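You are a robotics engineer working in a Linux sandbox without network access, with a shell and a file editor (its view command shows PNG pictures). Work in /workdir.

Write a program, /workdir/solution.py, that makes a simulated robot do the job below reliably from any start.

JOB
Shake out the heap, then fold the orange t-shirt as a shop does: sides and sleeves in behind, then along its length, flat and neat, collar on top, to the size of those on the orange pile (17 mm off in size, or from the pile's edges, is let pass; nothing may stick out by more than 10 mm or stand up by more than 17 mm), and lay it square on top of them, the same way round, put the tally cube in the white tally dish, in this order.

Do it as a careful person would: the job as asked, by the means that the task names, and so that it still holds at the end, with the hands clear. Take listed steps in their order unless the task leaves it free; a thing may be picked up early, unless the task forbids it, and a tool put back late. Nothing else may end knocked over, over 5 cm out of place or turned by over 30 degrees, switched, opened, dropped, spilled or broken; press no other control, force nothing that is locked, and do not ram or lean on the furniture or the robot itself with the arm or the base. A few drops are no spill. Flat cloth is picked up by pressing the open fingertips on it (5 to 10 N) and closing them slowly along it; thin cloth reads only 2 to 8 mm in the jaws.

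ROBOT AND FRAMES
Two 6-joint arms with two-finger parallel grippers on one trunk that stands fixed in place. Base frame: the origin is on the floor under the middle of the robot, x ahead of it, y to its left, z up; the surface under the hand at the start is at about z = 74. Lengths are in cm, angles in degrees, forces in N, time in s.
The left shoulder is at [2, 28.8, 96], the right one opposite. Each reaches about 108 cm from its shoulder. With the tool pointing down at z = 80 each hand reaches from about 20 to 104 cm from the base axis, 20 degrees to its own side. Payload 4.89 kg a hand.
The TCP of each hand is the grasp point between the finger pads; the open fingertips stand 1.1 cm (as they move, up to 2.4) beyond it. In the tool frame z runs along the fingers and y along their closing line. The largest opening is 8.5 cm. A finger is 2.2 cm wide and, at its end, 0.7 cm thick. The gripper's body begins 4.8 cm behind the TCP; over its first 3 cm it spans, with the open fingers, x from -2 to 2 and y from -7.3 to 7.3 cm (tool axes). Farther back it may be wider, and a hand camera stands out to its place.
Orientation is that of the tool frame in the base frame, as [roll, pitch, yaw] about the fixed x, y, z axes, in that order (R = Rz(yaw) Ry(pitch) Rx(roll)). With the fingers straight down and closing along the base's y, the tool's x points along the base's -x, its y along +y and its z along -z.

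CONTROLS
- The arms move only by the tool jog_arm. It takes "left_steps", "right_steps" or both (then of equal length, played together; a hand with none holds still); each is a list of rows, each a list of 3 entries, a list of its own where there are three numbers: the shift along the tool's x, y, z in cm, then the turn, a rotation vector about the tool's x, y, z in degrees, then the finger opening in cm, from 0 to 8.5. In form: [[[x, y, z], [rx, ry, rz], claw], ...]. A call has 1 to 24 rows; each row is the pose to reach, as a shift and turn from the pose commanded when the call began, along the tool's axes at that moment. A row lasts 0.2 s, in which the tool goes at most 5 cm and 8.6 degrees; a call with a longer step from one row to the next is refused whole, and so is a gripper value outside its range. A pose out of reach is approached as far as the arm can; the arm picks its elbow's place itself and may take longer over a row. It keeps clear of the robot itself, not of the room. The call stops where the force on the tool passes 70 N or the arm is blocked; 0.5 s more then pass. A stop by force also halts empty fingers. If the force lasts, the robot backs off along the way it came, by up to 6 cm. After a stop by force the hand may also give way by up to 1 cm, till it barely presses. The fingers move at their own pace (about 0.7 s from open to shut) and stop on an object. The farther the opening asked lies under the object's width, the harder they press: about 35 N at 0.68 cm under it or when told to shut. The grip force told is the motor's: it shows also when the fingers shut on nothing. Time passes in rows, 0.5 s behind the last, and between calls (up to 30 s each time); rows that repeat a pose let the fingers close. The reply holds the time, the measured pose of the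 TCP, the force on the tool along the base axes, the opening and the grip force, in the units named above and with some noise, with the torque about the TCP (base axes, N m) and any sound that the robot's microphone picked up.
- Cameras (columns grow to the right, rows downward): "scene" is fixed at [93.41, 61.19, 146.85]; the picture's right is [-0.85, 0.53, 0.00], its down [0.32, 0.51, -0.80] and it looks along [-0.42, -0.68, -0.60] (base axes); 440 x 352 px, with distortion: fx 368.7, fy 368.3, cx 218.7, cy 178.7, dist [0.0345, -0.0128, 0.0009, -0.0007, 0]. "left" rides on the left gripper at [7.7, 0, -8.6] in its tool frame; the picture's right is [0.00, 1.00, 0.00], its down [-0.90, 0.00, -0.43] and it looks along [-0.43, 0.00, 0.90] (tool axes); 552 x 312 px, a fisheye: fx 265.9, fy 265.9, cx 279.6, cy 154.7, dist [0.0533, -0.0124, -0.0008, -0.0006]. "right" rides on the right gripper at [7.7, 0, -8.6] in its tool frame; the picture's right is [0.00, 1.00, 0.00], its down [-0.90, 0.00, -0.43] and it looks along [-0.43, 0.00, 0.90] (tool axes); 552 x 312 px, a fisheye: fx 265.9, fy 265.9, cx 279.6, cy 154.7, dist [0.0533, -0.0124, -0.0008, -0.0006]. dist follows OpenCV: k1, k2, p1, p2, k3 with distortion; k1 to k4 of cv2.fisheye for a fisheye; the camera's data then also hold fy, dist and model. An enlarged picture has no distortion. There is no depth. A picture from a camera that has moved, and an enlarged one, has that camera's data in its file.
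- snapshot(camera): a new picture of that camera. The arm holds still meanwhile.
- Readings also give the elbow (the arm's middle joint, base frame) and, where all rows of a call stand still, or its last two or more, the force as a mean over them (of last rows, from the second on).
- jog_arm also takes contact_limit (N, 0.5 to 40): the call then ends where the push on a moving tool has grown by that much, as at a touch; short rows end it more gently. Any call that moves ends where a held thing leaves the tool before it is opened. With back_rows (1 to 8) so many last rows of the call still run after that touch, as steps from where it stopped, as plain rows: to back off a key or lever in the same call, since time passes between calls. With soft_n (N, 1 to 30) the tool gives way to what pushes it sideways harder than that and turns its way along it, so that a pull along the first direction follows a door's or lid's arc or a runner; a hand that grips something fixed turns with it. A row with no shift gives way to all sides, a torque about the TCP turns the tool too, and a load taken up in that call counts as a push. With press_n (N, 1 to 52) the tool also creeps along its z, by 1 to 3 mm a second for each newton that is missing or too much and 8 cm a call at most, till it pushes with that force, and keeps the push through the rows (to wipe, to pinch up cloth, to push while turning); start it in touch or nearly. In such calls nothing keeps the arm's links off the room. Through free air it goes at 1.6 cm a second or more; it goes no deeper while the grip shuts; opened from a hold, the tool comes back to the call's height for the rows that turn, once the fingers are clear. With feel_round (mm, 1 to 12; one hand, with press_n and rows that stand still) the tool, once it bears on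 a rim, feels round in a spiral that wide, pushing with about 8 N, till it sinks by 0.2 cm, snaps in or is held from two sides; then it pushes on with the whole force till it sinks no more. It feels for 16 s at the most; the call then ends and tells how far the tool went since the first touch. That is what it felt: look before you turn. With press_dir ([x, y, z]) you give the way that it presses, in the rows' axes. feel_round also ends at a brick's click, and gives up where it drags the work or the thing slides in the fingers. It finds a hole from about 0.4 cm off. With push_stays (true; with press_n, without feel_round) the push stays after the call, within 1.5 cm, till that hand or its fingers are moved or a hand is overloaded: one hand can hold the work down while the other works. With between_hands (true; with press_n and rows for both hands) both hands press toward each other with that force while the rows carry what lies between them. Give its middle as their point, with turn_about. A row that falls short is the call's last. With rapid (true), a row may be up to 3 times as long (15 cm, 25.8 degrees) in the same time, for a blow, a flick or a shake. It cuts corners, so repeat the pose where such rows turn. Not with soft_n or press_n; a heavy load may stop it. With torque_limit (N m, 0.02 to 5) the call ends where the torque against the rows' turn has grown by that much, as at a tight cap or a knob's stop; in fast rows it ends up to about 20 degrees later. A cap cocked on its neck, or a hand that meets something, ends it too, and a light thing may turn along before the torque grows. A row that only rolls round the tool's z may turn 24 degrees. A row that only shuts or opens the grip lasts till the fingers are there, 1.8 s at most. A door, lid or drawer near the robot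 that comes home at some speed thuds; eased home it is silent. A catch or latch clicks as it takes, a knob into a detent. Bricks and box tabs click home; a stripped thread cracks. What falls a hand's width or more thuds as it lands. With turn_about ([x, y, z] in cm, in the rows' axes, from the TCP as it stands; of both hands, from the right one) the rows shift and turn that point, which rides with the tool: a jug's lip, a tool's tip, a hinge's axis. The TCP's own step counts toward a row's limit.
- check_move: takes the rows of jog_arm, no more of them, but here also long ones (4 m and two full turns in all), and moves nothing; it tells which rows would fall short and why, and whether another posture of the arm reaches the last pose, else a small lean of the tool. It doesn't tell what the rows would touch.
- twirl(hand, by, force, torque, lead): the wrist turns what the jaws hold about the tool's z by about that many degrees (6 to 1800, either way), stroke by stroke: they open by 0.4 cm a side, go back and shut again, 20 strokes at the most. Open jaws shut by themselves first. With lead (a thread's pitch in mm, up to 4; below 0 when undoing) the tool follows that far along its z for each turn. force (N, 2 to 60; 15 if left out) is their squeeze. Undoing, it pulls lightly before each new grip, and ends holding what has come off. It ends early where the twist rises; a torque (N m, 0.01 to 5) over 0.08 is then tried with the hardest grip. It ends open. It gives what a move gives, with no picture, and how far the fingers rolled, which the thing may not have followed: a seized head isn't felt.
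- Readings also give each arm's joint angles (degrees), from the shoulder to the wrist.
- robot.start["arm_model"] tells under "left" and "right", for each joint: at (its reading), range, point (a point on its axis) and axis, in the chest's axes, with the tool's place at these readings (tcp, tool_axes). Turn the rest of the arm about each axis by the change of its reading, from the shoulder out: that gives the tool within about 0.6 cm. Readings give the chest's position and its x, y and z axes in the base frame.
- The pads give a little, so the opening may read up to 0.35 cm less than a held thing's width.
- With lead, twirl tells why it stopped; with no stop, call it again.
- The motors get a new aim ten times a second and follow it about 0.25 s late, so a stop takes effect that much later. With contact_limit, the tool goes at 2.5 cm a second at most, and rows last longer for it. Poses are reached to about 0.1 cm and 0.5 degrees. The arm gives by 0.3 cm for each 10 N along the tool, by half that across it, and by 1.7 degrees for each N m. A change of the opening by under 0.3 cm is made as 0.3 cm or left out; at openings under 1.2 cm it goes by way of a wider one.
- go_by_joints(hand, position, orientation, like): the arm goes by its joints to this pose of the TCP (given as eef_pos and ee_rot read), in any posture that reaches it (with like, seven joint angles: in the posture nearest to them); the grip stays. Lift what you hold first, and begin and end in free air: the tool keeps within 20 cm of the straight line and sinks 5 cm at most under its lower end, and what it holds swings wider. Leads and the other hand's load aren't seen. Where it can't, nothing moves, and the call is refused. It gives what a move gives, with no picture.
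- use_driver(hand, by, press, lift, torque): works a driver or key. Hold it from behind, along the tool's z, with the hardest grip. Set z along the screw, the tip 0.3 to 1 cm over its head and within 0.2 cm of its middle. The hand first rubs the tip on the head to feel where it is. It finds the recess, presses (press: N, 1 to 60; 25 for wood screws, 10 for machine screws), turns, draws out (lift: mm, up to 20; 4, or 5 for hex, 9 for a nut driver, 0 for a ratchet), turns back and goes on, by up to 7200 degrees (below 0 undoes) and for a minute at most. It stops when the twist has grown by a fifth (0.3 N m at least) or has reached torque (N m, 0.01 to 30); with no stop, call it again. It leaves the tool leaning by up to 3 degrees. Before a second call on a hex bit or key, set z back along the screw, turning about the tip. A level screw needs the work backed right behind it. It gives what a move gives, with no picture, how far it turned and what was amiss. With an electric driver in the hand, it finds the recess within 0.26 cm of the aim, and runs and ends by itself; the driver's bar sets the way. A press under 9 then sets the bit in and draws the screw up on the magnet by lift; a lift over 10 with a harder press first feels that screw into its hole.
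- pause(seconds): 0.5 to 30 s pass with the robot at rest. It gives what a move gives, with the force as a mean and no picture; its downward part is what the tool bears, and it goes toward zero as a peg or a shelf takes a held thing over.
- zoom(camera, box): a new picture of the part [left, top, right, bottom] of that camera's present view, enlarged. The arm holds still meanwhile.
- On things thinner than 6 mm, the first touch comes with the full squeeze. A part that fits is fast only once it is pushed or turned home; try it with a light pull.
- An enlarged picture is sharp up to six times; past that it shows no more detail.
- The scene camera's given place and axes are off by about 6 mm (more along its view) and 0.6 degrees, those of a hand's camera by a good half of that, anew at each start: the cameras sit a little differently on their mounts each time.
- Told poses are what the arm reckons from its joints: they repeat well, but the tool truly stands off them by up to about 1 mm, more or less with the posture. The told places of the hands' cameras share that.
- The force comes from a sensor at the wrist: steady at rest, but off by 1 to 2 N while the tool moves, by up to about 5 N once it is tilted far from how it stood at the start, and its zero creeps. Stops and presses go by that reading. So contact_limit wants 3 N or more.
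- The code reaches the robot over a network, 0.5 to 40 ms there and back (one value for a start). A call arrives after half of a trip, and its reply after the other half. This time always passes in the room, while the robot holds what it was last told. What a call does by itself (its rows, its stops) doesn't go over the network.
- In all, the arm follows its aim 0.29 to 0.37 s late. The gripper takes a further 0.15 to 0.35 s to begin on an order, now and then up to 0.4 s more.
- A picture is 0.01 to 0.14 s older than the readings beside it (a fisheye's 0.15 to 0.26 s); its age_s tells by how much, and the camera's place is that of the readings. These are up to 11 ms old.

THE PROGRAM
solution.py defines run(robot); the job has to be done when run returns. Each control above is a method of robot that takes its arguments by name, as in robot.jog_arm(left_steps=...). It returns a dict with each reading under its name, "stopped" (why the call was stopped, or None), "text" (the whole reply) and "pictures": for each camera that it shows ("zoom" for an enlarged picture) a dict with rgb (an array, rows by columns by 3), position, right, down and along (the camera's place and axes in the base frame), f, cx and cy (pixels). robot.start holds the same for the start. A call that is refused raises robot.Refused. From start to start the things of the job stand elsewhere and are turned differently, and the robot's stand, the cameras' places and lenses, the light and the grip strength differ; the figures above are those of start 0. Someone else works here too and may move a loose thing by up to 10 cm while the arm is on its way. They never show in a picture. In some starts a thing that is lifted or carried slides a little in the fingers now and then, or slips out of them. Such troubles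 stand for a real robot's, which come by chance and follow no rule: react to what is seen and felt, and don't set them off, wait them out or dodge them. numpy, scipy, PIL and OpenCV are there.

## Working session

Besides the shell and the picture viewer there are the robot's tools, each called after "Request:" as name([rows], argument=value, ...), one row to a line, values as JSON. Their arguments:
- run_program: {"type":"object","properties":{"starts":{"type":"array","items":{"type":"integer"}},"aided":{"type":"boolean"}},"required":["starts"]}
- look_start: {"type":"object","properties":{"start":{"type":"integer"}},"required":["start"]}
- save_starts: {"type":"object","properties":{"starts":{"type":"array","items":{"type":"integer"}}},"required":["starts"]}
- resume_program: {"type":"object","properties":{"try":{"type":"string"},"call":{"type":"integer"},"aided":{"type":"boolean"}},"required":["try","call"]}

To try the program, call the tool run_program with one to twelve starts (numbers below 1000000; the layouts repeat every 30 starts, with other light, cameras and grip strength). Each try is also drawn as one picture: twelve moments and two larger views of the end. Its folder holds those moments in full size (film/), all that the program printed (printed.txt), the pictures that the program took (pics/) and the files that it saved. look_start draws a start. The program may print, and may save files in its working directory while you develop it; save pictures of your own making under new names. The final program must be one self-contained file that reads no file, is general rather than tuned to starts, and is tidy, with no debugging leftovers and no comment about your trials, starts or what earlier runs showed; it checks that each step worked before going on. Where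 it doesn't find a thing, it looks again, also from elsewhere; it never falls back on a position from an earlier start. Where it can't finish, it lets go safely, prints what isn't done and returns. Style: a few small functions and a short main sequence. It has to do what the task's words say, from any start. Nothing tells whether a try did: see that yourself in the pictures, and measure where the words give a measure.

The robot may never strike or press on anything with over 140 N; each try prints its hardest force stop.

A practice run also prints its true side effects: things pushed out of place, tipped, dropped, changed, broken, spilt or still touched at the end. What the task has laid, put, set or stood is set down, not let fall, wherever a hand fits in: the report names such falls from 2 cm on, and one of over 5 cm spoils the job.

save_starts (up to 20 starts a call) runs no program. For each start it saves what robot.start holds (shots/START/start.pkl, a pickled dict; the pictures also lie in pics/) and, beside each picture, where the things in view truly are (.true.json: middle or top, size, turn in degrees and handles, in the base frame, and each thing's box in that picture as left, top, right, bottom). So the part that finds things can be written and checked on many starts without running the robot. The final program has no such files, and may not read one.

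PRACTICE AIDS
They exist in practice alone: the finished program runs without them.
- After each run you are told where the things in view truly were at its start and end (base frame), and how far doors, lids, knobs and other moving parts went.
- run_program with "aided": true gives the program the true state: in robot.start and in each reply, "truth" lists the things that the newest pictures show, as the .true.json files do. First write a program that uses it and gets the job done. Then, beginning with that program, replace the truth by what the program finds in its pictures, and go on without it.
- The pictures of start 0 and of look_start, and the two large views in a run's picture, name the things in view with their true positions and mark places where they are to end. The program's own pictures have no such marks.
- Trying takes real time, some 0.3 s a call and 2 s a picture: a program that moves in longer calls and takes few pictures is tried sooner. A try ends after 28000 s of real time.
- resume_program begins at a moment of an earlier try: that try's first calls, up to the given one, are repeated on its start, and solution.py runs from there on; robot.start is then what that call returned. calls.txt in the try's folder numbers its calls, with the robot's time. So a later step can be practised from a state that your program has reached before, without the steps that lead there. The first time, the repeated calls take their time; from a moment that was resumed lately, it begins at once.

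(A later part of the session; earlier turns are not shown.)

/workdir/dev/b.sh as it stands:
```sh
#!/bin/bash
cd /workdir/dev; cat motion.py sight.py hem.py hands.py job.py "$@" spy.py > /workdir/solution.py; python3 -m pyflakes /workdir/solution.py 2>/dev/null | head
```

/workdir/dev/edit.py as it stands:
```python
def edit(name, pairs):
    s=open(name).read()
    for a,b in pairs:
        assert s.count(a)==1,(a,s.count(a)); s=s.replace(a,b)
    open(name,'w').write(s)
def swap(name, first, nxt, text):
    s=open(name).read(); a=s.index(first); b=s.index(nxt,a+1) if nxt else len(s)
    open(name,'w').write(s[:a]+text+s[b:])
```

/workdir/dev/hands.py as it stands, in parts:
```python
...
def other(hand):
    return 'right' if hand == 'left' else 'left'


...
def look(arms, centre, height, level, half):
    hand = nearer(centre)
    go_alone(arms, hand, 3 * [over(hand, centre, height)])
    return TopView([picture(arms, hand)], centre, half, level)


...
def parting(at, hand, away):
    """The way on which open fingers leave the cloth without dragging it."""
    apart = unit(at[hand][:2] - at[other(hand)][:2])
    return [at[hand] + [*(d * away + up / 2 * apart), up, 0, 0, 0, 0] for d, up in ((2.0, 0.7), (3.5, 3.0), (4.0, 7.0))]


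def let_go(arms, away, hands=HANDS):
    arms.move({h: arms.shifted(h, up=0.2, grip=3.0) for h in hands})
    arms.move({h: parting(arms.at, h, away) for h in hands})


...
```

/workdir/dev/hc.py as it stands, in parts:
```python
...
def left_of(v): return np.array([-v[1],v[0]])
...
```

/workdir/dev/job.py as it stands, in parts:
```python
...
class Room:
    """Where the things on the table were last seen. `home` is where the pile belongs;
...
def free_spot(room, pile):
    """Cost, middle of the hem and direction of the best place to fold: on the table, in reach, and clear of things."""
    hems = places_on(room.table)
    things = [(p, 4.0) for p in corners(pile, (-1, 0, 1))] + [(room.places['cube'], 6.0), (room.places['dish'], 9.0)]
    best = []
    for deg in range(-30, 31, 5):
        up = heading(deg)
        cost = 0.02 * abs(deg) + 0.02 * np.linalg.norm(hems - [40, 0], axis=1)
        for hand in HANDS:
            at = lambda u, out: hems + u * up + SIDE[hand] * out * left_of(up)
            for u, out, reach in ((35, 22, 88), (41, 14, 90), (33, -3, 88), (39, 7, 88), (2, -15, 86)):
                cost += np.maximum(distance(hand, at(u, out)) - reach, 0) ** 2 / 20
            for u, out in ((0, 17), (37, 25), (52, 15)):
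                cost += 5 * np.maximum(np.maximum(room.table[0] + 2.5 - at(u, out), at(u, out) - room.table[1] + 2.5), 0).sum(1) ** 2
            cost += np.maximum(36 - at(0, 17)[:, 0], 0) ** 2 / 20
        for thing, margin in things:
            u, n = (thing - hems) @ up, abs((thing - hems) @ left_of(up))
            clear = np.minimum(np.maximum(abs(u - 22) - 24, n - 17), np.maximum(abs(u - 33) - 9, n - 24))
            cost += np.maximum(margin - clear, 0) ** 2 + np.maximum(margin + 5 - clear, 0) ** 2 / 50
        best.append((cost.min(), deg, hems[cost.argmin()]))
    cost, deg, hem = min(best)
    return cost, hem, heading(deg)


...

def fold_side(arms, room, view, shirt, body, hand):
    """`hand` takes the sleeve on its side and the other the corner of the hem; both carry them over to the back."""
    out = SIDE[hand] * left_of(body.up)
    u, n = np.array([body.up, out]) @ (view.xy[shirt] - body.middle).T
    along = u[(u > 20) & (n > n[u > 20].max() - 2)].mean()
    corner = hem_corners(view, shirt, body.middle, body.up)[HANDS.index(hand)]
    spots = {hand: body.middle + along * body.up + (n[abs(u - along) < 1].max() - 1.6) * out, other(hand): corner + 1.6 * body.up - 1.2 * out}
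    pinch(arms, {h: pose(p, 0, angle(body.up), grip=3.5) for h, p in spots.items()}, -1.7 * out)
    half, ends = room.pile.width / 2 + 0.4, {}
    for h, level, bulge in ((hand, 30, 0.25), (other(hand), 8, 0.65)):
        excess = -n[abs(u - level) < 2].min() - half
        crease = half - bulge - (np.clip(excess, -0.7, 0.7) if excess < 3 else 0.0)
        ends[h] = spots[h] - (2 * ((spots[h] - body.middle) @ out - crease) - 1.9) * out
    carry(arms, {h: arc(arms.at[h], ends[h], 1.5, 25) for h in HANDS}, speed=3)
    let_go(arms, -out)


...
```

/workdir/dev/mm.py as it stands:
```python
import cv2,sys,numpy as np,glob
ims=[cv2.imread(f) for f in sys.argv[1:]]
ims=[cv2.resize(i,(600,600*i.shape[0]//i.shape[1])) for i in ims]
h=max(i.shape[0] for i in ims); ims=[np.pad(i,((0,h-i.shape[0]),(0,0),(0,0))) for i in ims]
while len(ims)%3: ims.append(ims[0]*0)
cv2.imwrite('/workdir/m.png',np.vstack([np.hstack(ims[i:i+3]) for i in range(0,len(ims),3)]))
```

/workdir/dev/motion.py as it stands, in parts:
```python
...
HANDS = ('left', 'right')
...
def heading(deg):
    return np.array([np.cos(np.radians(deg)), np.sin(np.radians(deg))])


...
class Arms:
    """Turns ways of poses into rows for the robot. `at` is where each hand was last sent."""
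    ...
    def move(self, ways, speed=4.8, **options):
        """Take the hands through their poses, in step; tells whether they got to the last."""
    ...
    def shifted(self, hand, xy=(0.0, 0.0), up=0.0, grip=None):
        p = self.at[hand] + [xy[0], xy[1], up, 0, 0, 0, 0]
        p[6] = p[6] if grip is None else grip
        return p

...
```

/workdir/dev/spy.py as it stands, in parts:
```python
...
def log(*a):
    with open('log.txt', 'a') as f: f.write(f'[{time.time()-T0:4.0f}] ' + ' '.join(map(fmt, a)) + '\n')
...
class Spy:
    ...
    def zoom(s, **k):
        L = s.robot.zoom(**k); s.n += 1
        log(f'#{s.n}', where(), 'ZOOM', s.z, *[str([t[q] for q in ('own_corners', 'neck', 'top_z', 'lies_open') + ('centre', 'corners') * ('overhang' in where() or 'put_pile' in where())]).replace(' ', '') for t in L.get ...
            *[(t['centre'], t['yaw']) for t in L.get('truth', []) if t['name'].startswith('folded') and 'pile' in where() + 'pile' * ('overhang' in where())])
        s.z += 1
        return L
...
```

View /workdir/m.png

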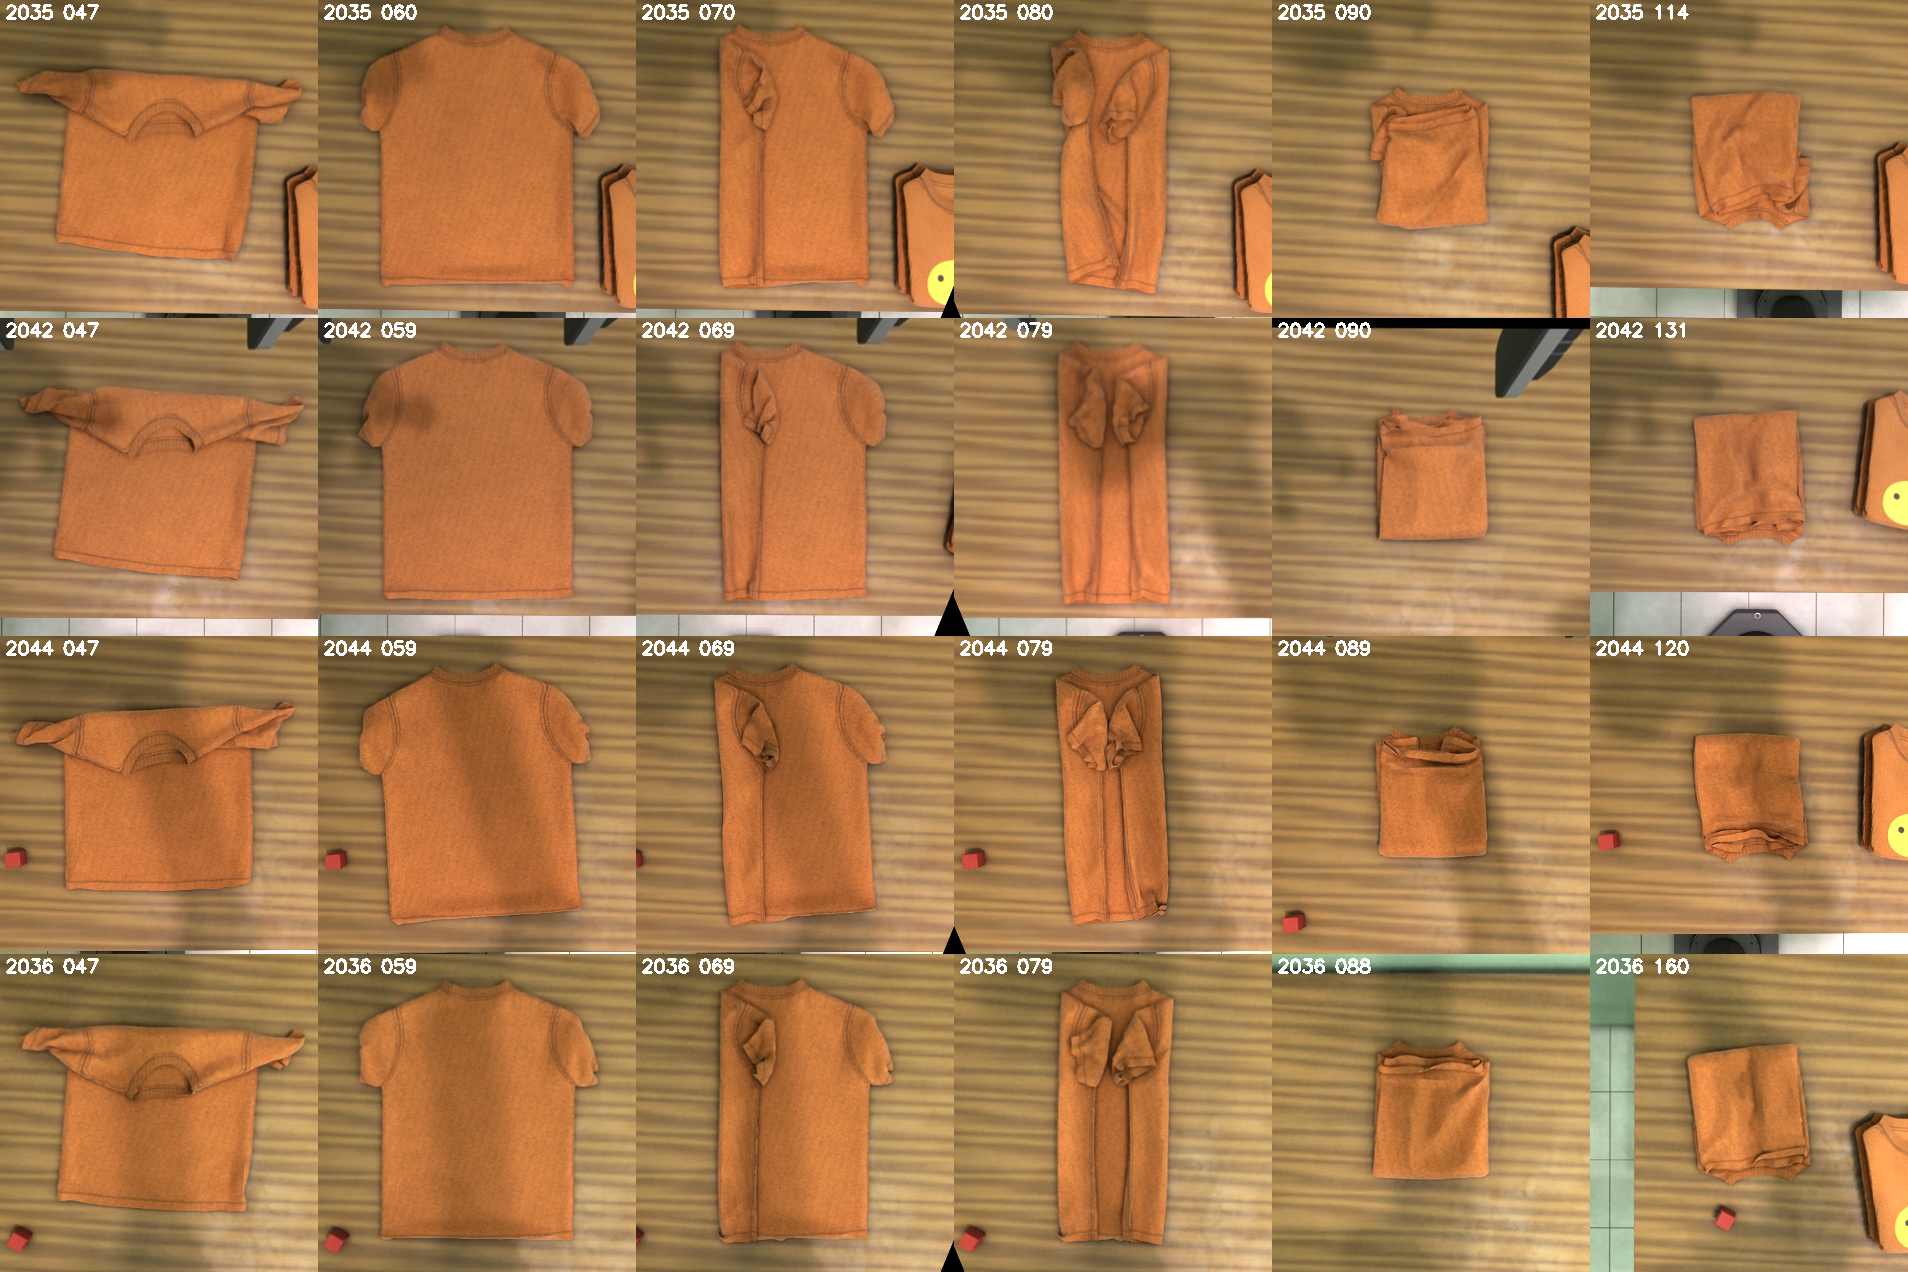

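View /workdir/runs/051_start2035/film.png

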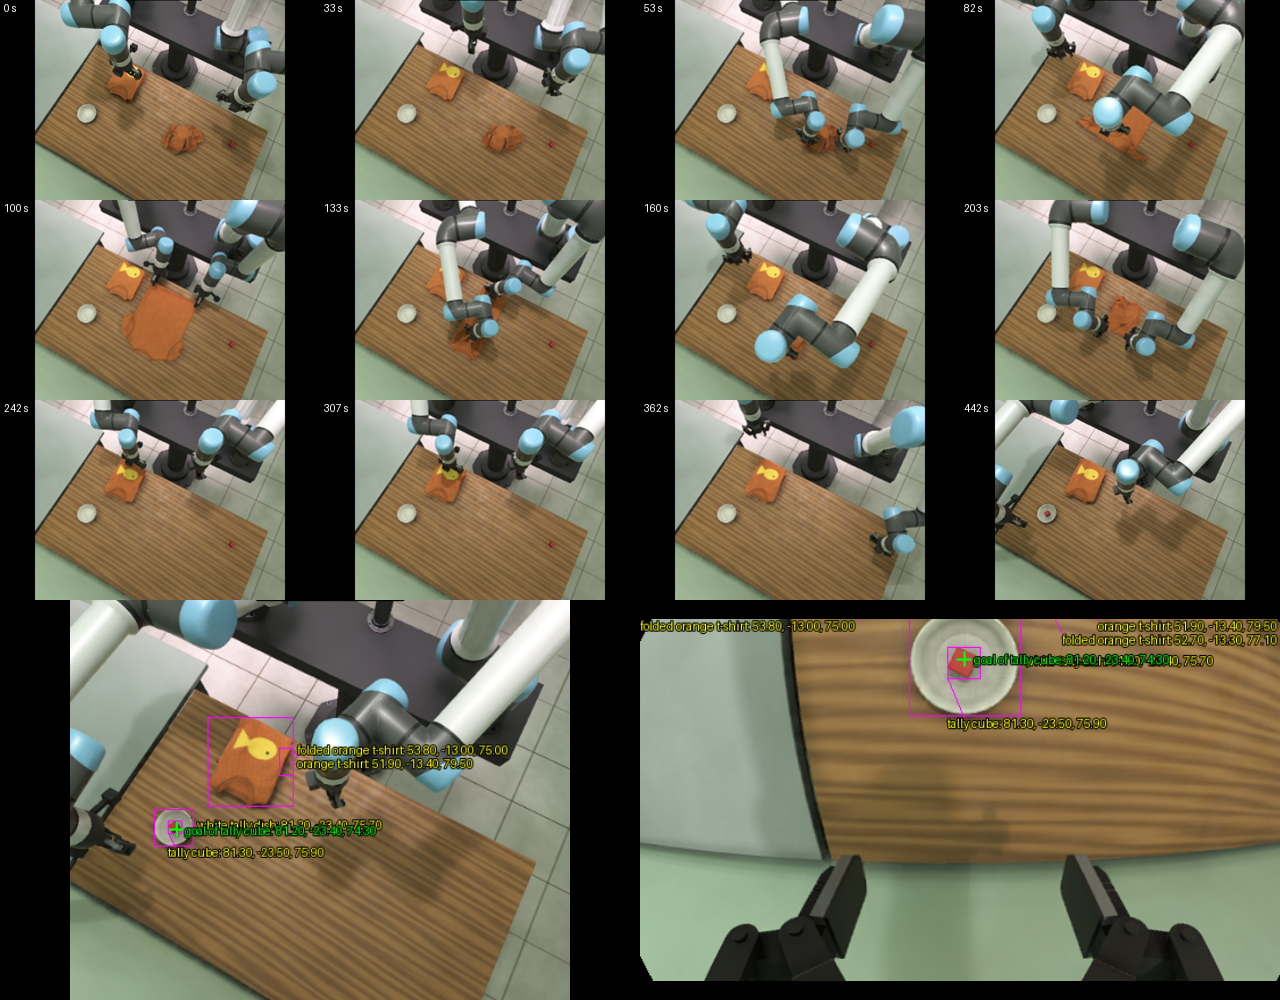

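```bash
cd /workdir/runs; sed -n '44,68p' 051_start2035/calls.txt | tr '\n' ';'; echo; ls 051_start2035/pics | grep png | tr '\n' ' '; echo; for s in 038_start1327 038_start1331 038_start1333 038_start1341 035_start1303; do grep -E "fold/see_shirt.*ZOOM|fold_side/(carry|let_go)" $s/log.txt | cut -c1-230 | sed -n '4,8p'; echo; done
```

```text
44 106.5 s jog_arm;45 106.5 s zoom;46 110.2 s jog_arm;47 111.3 s jog_arm;48 113.5 s jog_arm;49 116.4 s jog_arm;50 118.0 s jog_arm;51 119.4 s jog_arm;52 123.8 s jog_arm;53 123.8 s zoom;54 126.8 s jog_arm;55 127.9 s jog_arm;56 129.8 s jog_arm;57 132.5 s jog_arm;58 134.1 s jog_arm;59 135.6 s jog_arm;60 141.0 s jog_arm;61 141.0 s zoom;62 144.4 s jog_arm;63 145.5 s jog_arm;64 147.4 s jog_arm;65 151.7 s jog_arm;66 153.3 s jog_arm;67 154.6 s jog_arm;68 160.1 s jog_arm;
000_left.png 000_right.png 000_scene.png 002_zoom.png 003_zoom.png 006_zoom.png 010_zoom.png 012_zoom.png 016_zoom.png 020_zoom.png 022_zoom.png 025_zoom.png 028_zoom.png 030_zoom.png 031_zoom.png 047_zoom.png 060_zoom.png 070_zoom.png 080_zoom.png 090_zoom.png 110_zoom.png 114_zoom.png 139_zoom.png 155_zoom.png 171_zoom.png 187_zoom.png 189_zoom.png 192_zoom.png 200_zoom.png 204_zoom.png 206_zoom.png 217_zoom.png 219_zoom.png 229_zoom.png 231_zoom.png 
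[ 840] #53 shake_and_fold/fold/see_shirt ZOOM 14 [[[38.4,-1.7,74.3],[38.6,16.6,76.0],[69.0,19.6,75.2],[68.2,-1.5,74.1]],[80.4,14.6,74.2],77.8,0.72]
[ 948] #57 shake_and_fold/fold/fold_side/carry t 132.0 l [40.1, 10.0, 1.5, -1.6, -0.8, -24.9] F[-0.3, -0.2, 1.3] w0.4 r [67.1, 13.0, 1.5, -1.3, -0.2, -24.6] F[-0.3, 0.4, 1.3] w0.4 
[ 965] #58 shake_and_fold/fold/fold_side/let_go t 133.4 l [40.1, 10.0, 1.7, -1.6, -0.8, -24.9] F[-0.6, 0.4, 0.8] w3.0 r [67.1, 13.0, 1.7, -1.3, -0.2, -24.6] F[-0.1, 0.9, 0.6] w3.0 
[ 978] #59 shake_and_fold/fold/fold_side/let_go t 134.6 l [36.7, 13.6, 8.7, -1.5, -0.6, -25.0] F[0.3, 0.0, -0.6] w3.0 r [70.7, 17.3, 8.7, -1.3, 9.6, -15.7] F[0.5, 0.1, 0.2] w3.0 
[ 993] #61 shake_and_fold/fold/see_shirt ZOOM 15 [[[38.5,9.8,75.9],[38.6,16.6,75.9],[70.2,21.5,75.8],[68.4,9.9,76.3]],[80.4,14.6,74.2],77.1,0.51]

[ 779] #54 shake_and_fold/fold/see_shirt ZOOM 14 [[[47.3,-12.9,75.1],[47.5,5.8,75.8],[77.7,7.5,76.4],[77.9,-13.3,74.1]],[89.3,3.4,74.2],77.7,0.73]
[ 861] #58 shake_and_fold/fold/fold_side/carry t 129.1 l [49.1, -1.1, 1.5, -0.5, -0.1, -24.9] F[0.2, -0.3, 1.5] w0.32 r [77.0, 1.3, 1.5, -0.4, -0.2, -25.0] F[0.8, 0.2, 0.1] w0.4 
[ 882] #59 shake_and_fold/fold/fold_side/let_go t 130.7 l [49.1, -1.1, 1.7, -0.4, -0.5, -25.2] F[-0.2, 0.2, 1.3] w3.0 r [77.1, 1.3, 1.8, -0.5, -0.2, -25.0] F[0.6, 0.6, -0.1] w3.0 
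[ 897] #60 shake_and_fold/fold/fold_side/let_go t 132.0 l [45.6, 2.7, 8.6, -0.4, -0.4, -25.2] F[0.3, -0.5, 0.8] w3.0 r [80.5, 5.6, 8.7, -0.9, 9.6, -18.8] F[0.9, 0.9, 0.1] w3.0 
[ 908] #62 shake_and_fold/fold/see_shirt ZOOM 15 [[[47.1,0.5,75.6],[47.5,5.9,75.8],[80.0,9.6,76.4],[77.9,-0.7,75.8]],[89.2,3.4,74.2],78.1,0.51]

[ 968] #76 shake_and_fold/fold/see_shirt ZOOM 17 [[[51.2,5.8,75.1],[49.3,25.1,75.2],[81.1,26.5,75.5],[81.6,6.4,74.1]],[91.7,26.0,74.2],77.3,0.74]
[1054] #80 shake_and_fold/fold/fold_side/carry t 181.6 l [51.5, 19.1, 1.4, 5.0, 2.2, -24.6] F[1.0, -1.8, 0.2] w0.35 r [79.5, 24.7, 1.5, 5.6, 30.1, 0.7] F[1.1, -1.6, 0.3] w0.35 
[1073] #81 shake_and_fold/fold/fold_side/let_go t 183.2 l [51.5, 19.1, 1.6, 5.0, 2.2, -24.6] F[0.2, -2.0, 0.1] w3.04 r [79.6, 24.7, 1.7, 5.6, 30.2, 0.7] F[0.9, -1.0, -1.3] w3.04 
[1087] #82 shake_and_fold/fold/fold_side/let_go t 184.6 l [47.7, 22.4, 8.6, 5.1, 2.4, -24.6] F[0.2, -1.6, -0.5] w3.04 r [82.6, 29.4, 8.7, 5.5, 44.7, 14.1] F[0.1, 0.4, -0.1] w3.04 
[1101] #84 shake_and_fold/fold/see_shirt ZOOM 18 [[[49.4,21.4,75.8],[49.3,24.9,75.2],[81.9,28.6,75.8],[80.5,24.3,77.7]],[91.7,25.9,74.2],79.3,0.49]

[ 784] #54 shake_and_fold/fold/see_shirt ZOOM 14 [[[53.4,-12.4,74.2],[53.3,5.9,76.1],[83.1,6.6,75.5],[81.4,-11.7,74.1]],[94.7,2.3,74.2],78.1,0.7]
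[ 897] #58 shake_and_fold/fold/fold_side/carry t 129.4 l [54.2, -1.8, 1.5, -1.8, -1.0, -25.2] F[0.7, 0.7, 0.4] w0.4 r [81.7, 0.0, 1.5, -1.7, 4.1, -22.3] F[-0.4, 1.6, -1.3] w0.4 
[ 917] #59 shake_and_fold/fold/fold_side/let_go t 130.8 l [54.2, -1.8, 1.7, -1.8, -1.0, -25.2] F[1.2, 0.8, -0.8] w3.0 r [81.7, 0.0, 1.7, -1.7, 4.2, -22.3] F[0.6, 1.7, -1.1] w3.0 
[ 929] #60 shake_and_fold/fold/fold_side/let_go t 132.1 l [50.8, 2.0, 8.7, -1.7, -0.7, -25.2] F[1.3, 0.9, -1.3] w3.0 r [85.3, 4.3, 8.7, -1.7, 15.2, -15.9] F[1.9, 0.7, -2.0] w3.0 
[ 947] #62 shake_and_fold/fold/see_shirt ZOOM 15 [[[53.2,-0.3,76.2],[53.3,5.9,76.0],[83.7,7.5,75.8],[81.5,-3.6,76.6]],[94.6,2.1,74.2],78.3,0.52]

[1367] #76 shake_and_fold/fold/see_shirt ZOOM 17 [[[52.0,6.7,75.2],[50.1,24.6,75.9],[81.9,27.9,76.2],[83.0,8.4,74.1]],[92.3,26.8,74.2],77.1,0.71]
[1495] #80 shake_and_fold/fold/fold_side/carry t 181.5 l [52.4, 16.7, 1.6, 6.1, 2.6, -24.9] F[-0.6, 0.5, 0.6] w0.23 r [78.9, 24.6, 1.6, 6.4, 29.2, -0.6] F[0.2, -0.3, -0.6] w0.23 
[1523] #81 shake_and_fold/fold/fold_side/let_go t 183.0 l [52.4, 16.7, 1.8, 6.1, 2.6, -24.9] F[-1.2, 0.5, 0.1] w3.04 r [78.9, 24.6, 1.8, 6.4, 29.2, -0.6] F[0.1, 0.7, -1.4] w3.04 
[1547] #82 shake_and_fold/fold/fold_side/let_go t 184.7 l [48.6, 19.7, 8.8, 6.1, 2.6, -24.9] F[-1.2, 0.1, 1.1] w3.04 r [81.8, 29.6, 8.8, 6.3, 43.1, 12.8] F[-0.3, 0.4, -1.5] w3.04 
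[1564] #85 shake_and_fold/fold/see_shirt ZOOM 18 [[[50.6,18.0,75.6],[50.1,24.4,75.9],[82.8,29.3,76.2],[80.0,22.5,76.3]],[92.3,26.7,74.2],77.8,0.52]
```

```bash
cd /workdir/dev; cat > e13.py <<'EOF'

VAR = 0
def run(robot):
    arms = Arms(robot); room = Room(arms)
    for h in HANDS: arms.at[h][6] = 0
    up = heading(arms.at['left'][3]); out = -left_of(up); log(arms.at['left'], arms.at['right'])
    near = lambda: robot.zoom(camera='right', box=[130, 90, 430, 312])
    near()
    if VAR == 0:
        arms.move({h: arms.shifted(h, up=0.2, grip=3.0) for h in HANDS}); near()
        ways = {h: parting(arms.at, h, -out) for h in HANDS}
        for k in range(3):
            arms.move({h: ways[h][k] for h in HANDS}); near()
    else:
        let_go(arms, -out, ['left'])
        let_go(arms, -VAR * out, ['right']); near()
    look(arms, arms.at['right'][:2] - 12 * up, 36, 0.4, 36)
EOF
./b.sh e13.py
```

```text
(no output)
```

Request:
resume_program(try="051_start2035", call=57, aided=true)

```text
start 2035: the program ran to its end; ended at 143 s after 11 calls; force stops 0; side effects: none; picture: runs/052_start2035/film.png
truly, at the start (base frame, cm): orange t-shirt middle [67.5, 32.9, 77.2], its own corners (two of the hem, then the upper outer ends) [[75.4, 33.0, 74.1], [68.1, 32.5, 74.1], [62.9, 42.9, 74.1], [72.7, 25.0, 74.1]], the middle of its top edge [59.2, 35.4, 74.5], 20% lying open; tally cube middle [56.8, 59.9, 75.2], turned 67.0 degrees; white tally dish top [81.2, -23.4, 74.3], turned -6.0 degrees; folded orange t-shirt middle [52.8, -13.6, 77.1], turned -88.0 degrees; folded orange t-shirt middle [53.8, -13.1, 75.0], turned -91.0 degrees; white tally dish middle [81.2, -23.4, 75.7], turned -6.0 degrees
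truly, at the end (base frame, cm): orange t-shirt middle [66.9, 16.8, 74.9], its own corners (two of the hem, then the upper outer ends) [[44.9, 15.4, 75.5], [48.1, 15.6, 75.5], [75.6, 24.9, 75.9], [73.7, 14.2, 75.7]], the middle of its top edge [86.1, 17.4, 74.2], 50% lying open; tally cube middle [56.8, 59.9, 75.2], turned 67.0 degrees; white tally dish top [81.2, -23.4, 74.3], turned -6.0 degrees; folded orange t-shirt middle [52.8, -13.6, 77.1], turned -88.0 degrees; folded orange t-shirt middle [53.8, -13.1, 75.0], turned -91.0 degrees
```

```bash
cd /workdir/runs; cut -c1-260 052_start2035/log.txt; cd ../dev; python3 mm.py $(ls ../runs/052_start2035/pics/*zoom.png)
```

```text
[ 471] [45.94, 11.81, 1.43, 0.26, 0.32, -25.1, 0.0] [73.05, 14.8, 1.56, 0.57, 8.62, -17.99, 0.0]
[ 473] #1  ZOOM 0 [[[43.9,12.0,76.4],[44.2,18.8,75.7],[73.6,19.5,75.2],[73.7,14.0,75.3]],[86.1,17.4,74.2],77.6,0.51]
[ 483] #2  t 134.2 l [45.9, 11.8, 1.6, 0.3, 0.3, -25.1] F[0.6, 0.3, 0.0] w3.0 r [73.1, 14.8, 1.8, 0.5, 9.1, -17.8] F[-0.9, -0.6, 1.3] w2.96 
[ 485] #3  ZOOM 1 [[[44.2,12.9,77.1],[44.2,18.9,75.7],[73.6,19.7,75.1],[73.8,13.9,75.6]],[86.1,17.4,74.2],77.8,0.51]
[ 490] #4  t 135.1 l [45.6, 13.8, 2.4, 0.4, 0.4, -25.2] F[0.2, 0.2, 0.1] w3.0 r [73.4, 16.8, 2.5, 0.7, 11.8, -15.1] F[0.0, -1.2, 1.9] w2.96 
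[ 491] #5  ZOOM 2 [[[44.2,14.5,75.5],[44.2,18.9,75.7],[74.0,21.1,75.3],[73.7,14.2,75.7]],[86.1,17.4,74.2],78.1,0.51]
[ 496] #6  t 136.1 l [44.4, 15.2, 4.6, 0.3, 0.5, -25.2] F[-0.1, 0.6, 0.3] w3.0 r [74.6, 18.4, 4.7, 0.5, 15.4, -12.1] F[0.5, -1.1, 1.1] w2.96 
[ 497] #7  ZOOM 3 [[[44.2,14.5,75.5],[44.1,18.6,75.5],[74.2,21.7,75.8],[73.7,14.2,75.7]],[86.1,17.4,74.2],78.9,0.52]
[ 501] #8  t 137.0 l [42.5, 15.5, 8.7, 0.3, 0.5, -25.1] F[0.0, 0.9, -0.5] w3.0 r [76.5, 19.2, 8.8, 0.8, 19.1, -8.7] F[1.0, -0.8, 1.6] w2.96 
[ 503] #9  ZOOM 4 [[[44.8,15.1,75.4],[47.6,15.6,75.6],[75.9,23.7,79.0],[73.7,14.2,75.7]],[86.1,17.4,74.2],83.2,0.5]
[ 516] #10  t 142.5 l [72.3, 19.1, 36.0, 0.3, -0.0, 0.0] F[-0.4, 0.1, 0.0] w8.52 r [38.0, -22.7, 24.8, 45.2, 0.4, 0.1] F[0.1, -0.2, 0.3] w4.04 
[ 518] #11  ZOOM 5 [[[44.9,15.4,75.5],[48.1,15.6,75.5],[75.6,24.9,75.9],[73.7,14.2,75.7]],[86.1,17.4,74.2],78.1,0.5]
```

View /workdir/m.png

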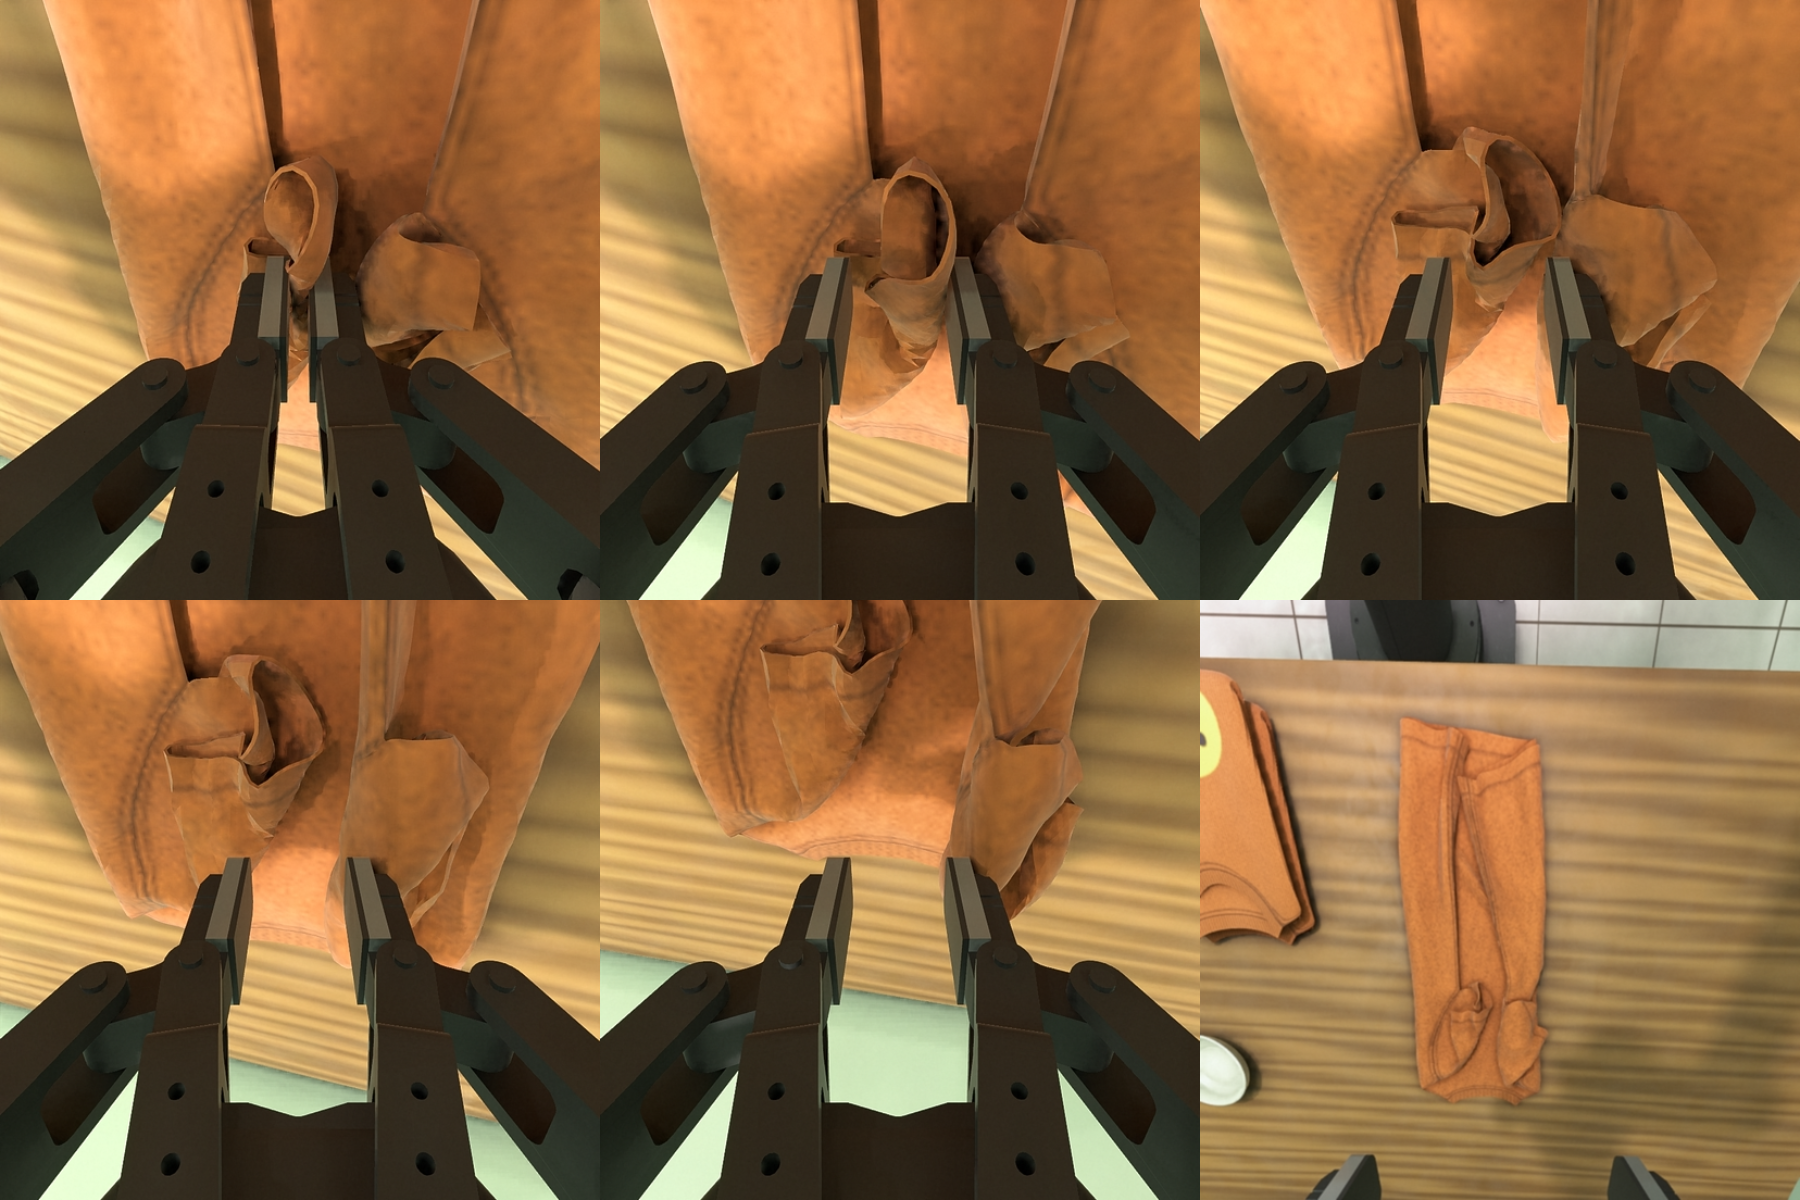

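```bash
cd /workdir/dev; sed -i 's/^VAR = 0$/VAR = 0.2/' e13.py; ./b.sh e13.py
```

```text
(no output)
```

Request:
resume_program(try="051_start2035", call=57, aided=true)

```text
start 2035: the program ran to its end; ended at 144 s after 8 calls; force stops 0; side effects: none; picture: runs/053_start2035/film.png
truly, at the start (base frame, cm): orange t-shirt middle [67.5, 32.9, 77.2], its own corners (two of the hem, then the upper outer ends) [[75.4, 33.0, 74.1], [68.1, 32.5, 74.1], [62.9, 42.9, 74.1], [72.7, 25.0, 74.1]], the middle of its top edge [59.2, 35.4, 74.5], 20% lying open; tally cube middle [56.8, 59.9, 75.2], turned 67.0 degrees; white tally dish top [81.2, -23.4, 74.3], turned -6.0 degrees; folded orange t-shirt middle [52.8, -13.6, 77.1], turned -88.0 degrees; folded orange t-shirt middle [53.8, -13.1, 75.0], turned -91.0 degrees; white tally dish middle [81.2, -23.4, 75.7], turned -6.0 degrees
truly, at the end (base frame, cm): orange t-shirt middle [66.2, 16.5, 74.8], its own corners (two of the hem, then the upper outer ends) [[44.2, 14.5, 75.5], [44.2, 18.9, 75.7], [73.7, 19.9, 75.2], [73.7, 14.2, 75.7]], the middle of its top edge [86.1, 17.4, 74.2], 51% lying open; tally cube middle [56.8, 59.9, 75.2], turned 67.0 degrees; white tally dish top [81.2, -23.4, 74.3], turned -6.0 degrees; folded orange t-shirt middle [52.8, -13.6, 77.1], turned -88.0 degrees; folded orange t-shirt middle [53.8, -13.1, 75.0], turned -91.0 degrees
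```

```bash
cd /workdir/runs; cut -c1-260 053_start2035/log.txt; cd ../dev; python3 mm.py $(ls ../runs/053_start2035/pics/*zoom.png)
```

```text
[  21] [45.94, 11.81, 1.43, 0.26, 0.32, -25.1, 0.0] [73.05, 14.8, 1.56, 0.57, 8.62, -17.99, 0.0]
[  23] #1  ZOOM 0 [[[43.9,12.0,76.4],[44.2,18.8,75.7],[73.6,19.5,75.2],[73.7,14.0,75.3]],[86.1,17.4,74.2],77.6,0.51]
[  32] #2 let_go t 134.2 l [45.9, 11.8, 1.6, 0.3, 0.3, -25.1] F[0.5, 0.3, 0.1] w3.0 
[  40] #3 let_go t 135.5 l [42.4, 15.5, 8.6, 0.3, 0.5, -25.2] F[0.1, 0.6, -0.4] w3.0 
[  47] #4 let_go t 137.1 r [73.1, 14.8, 1.7, 0.5, 9.1, -17.8] F[0.2, -0.6, 0.9] w2.96 
[  54] #5 let_go t 138.4 r [76.6, 15.5, 8.8, 0.8, 15.0, -12.6] F[-0.2, -1.0, 0.6] w2.96 
[  56] #6  ZOOM 1 [[[44.2,14.5,75.5],[44.2,18.9,75.7],[73.7,19.9,75.2],[73.7,14.2,75.7]],[86.1,17.4,74.2],77.8,0.51]
[  62] #7  t 143.9 l [72.2, 15.5, 35.9, 0.3, -0.3, -0.1] F[-0.2, -0.2, -0.2] w8.52 r [38.1, -22.6, 24.8, 44.9, 0.2, 0.4] F[0.4, 0.3, 0.3] w4.04 
[  63] #8  ZOOM 2 [[[44.2,14.5,75.5],[44.2,18.9,75.7],[73.7,19.9,75.2],[73.7,14.2,75.7]],[86.1,17.4,74.2],77.8,0.51]
```

View /workdir/m.png

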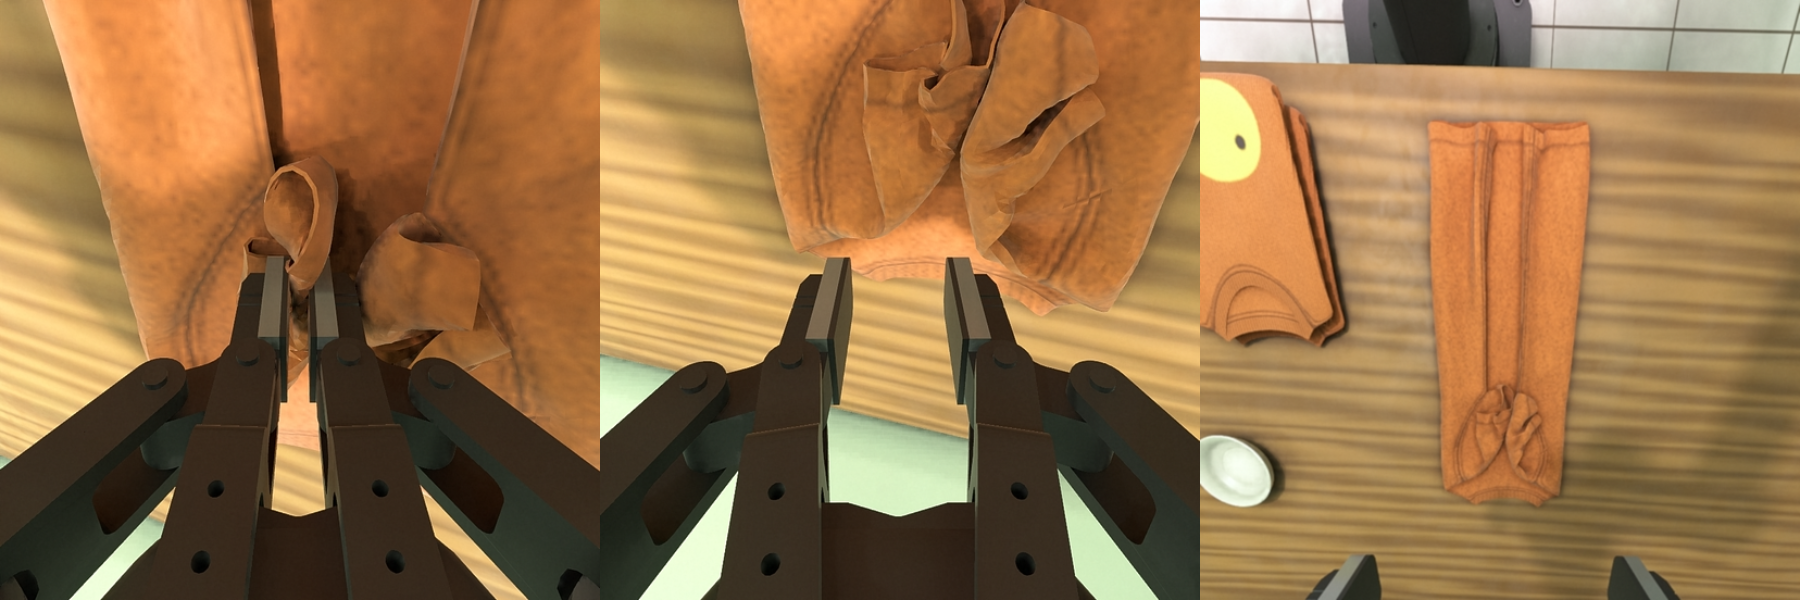

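```bash
cd /workdir/dev; cp job.py job_v9.py; cp hands.py hands_v9.py; cat > /tmp/e.py <<'EOF'
from edit import *
edit('job.py', [
('''def fold_side(arms, room, view, shirt, body, hand):
    """`hand` takes the sleeve on its side and the other the corner of the hem; both carry them over to the back."""
''','''def fold_side(arms, room, view, shirt, body, hand, sweep):
    """`hand` takes the sleeve on its side and the other the corner of the hem; both carry them over to the back.
    A small `sweep` makes `hand` leave steeply, clear of a sleeve that already lies there."""
'''),
('''    let_go(arms, -out)
''','''    let_go(arms, -out, [other(hand)])
    let_go(arms, -sweep * out, [hand])
'''),
('''    for hand in HANDS:
        fold_side(arms, room, view, shirt, body, hand)
''','''    for hand, sweep in zip(HANDS, (1.0, 0.35)):
        fold_side(arms, room, view, shirt, body, hand, sweep)
''')])
EOF
PYTHONPATH=. python3 /tmp/e.py; cat motion.py sight.py hem.py hands.py job.py > ../solution.py; cp ../solution.py final_v5.py; diff final_v4.py final_v5.py; python3 -c "exec(open('/workdir/solution.py').read())"
```

```text
775,776c775,777
< def fold_side(arms, room, view, shirt, body, hand):
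<     """`hand` takes the sleeve on its side and the other the corner of the hem; both carry them over to the back."""
---
> def fold_side(arms, room, view, shirt, body, hand, sweep):
>     """`hand` takes the sleeve on its side and the other the corner of the hem; both carry them over to the back.
>     A small `sweep` makes `hand` leave steeply, clear of a sleeve that already lies there."""
789c790,791
<     let_go(arms, -out)
---
>     let_go(arms, -out, [other(hand)])
>     let_go(arms, -sweep * out, [hand])
812,813c814,815
<     for hand in HANDS:
<         fold_side(arms, room, view, shirt, body, hand)
---
>     for hand, sweep in zip(HANDS, (1.0, 0.35)):
>         fold_side(arms, room, view, shirt, body, hand, sweep)
```

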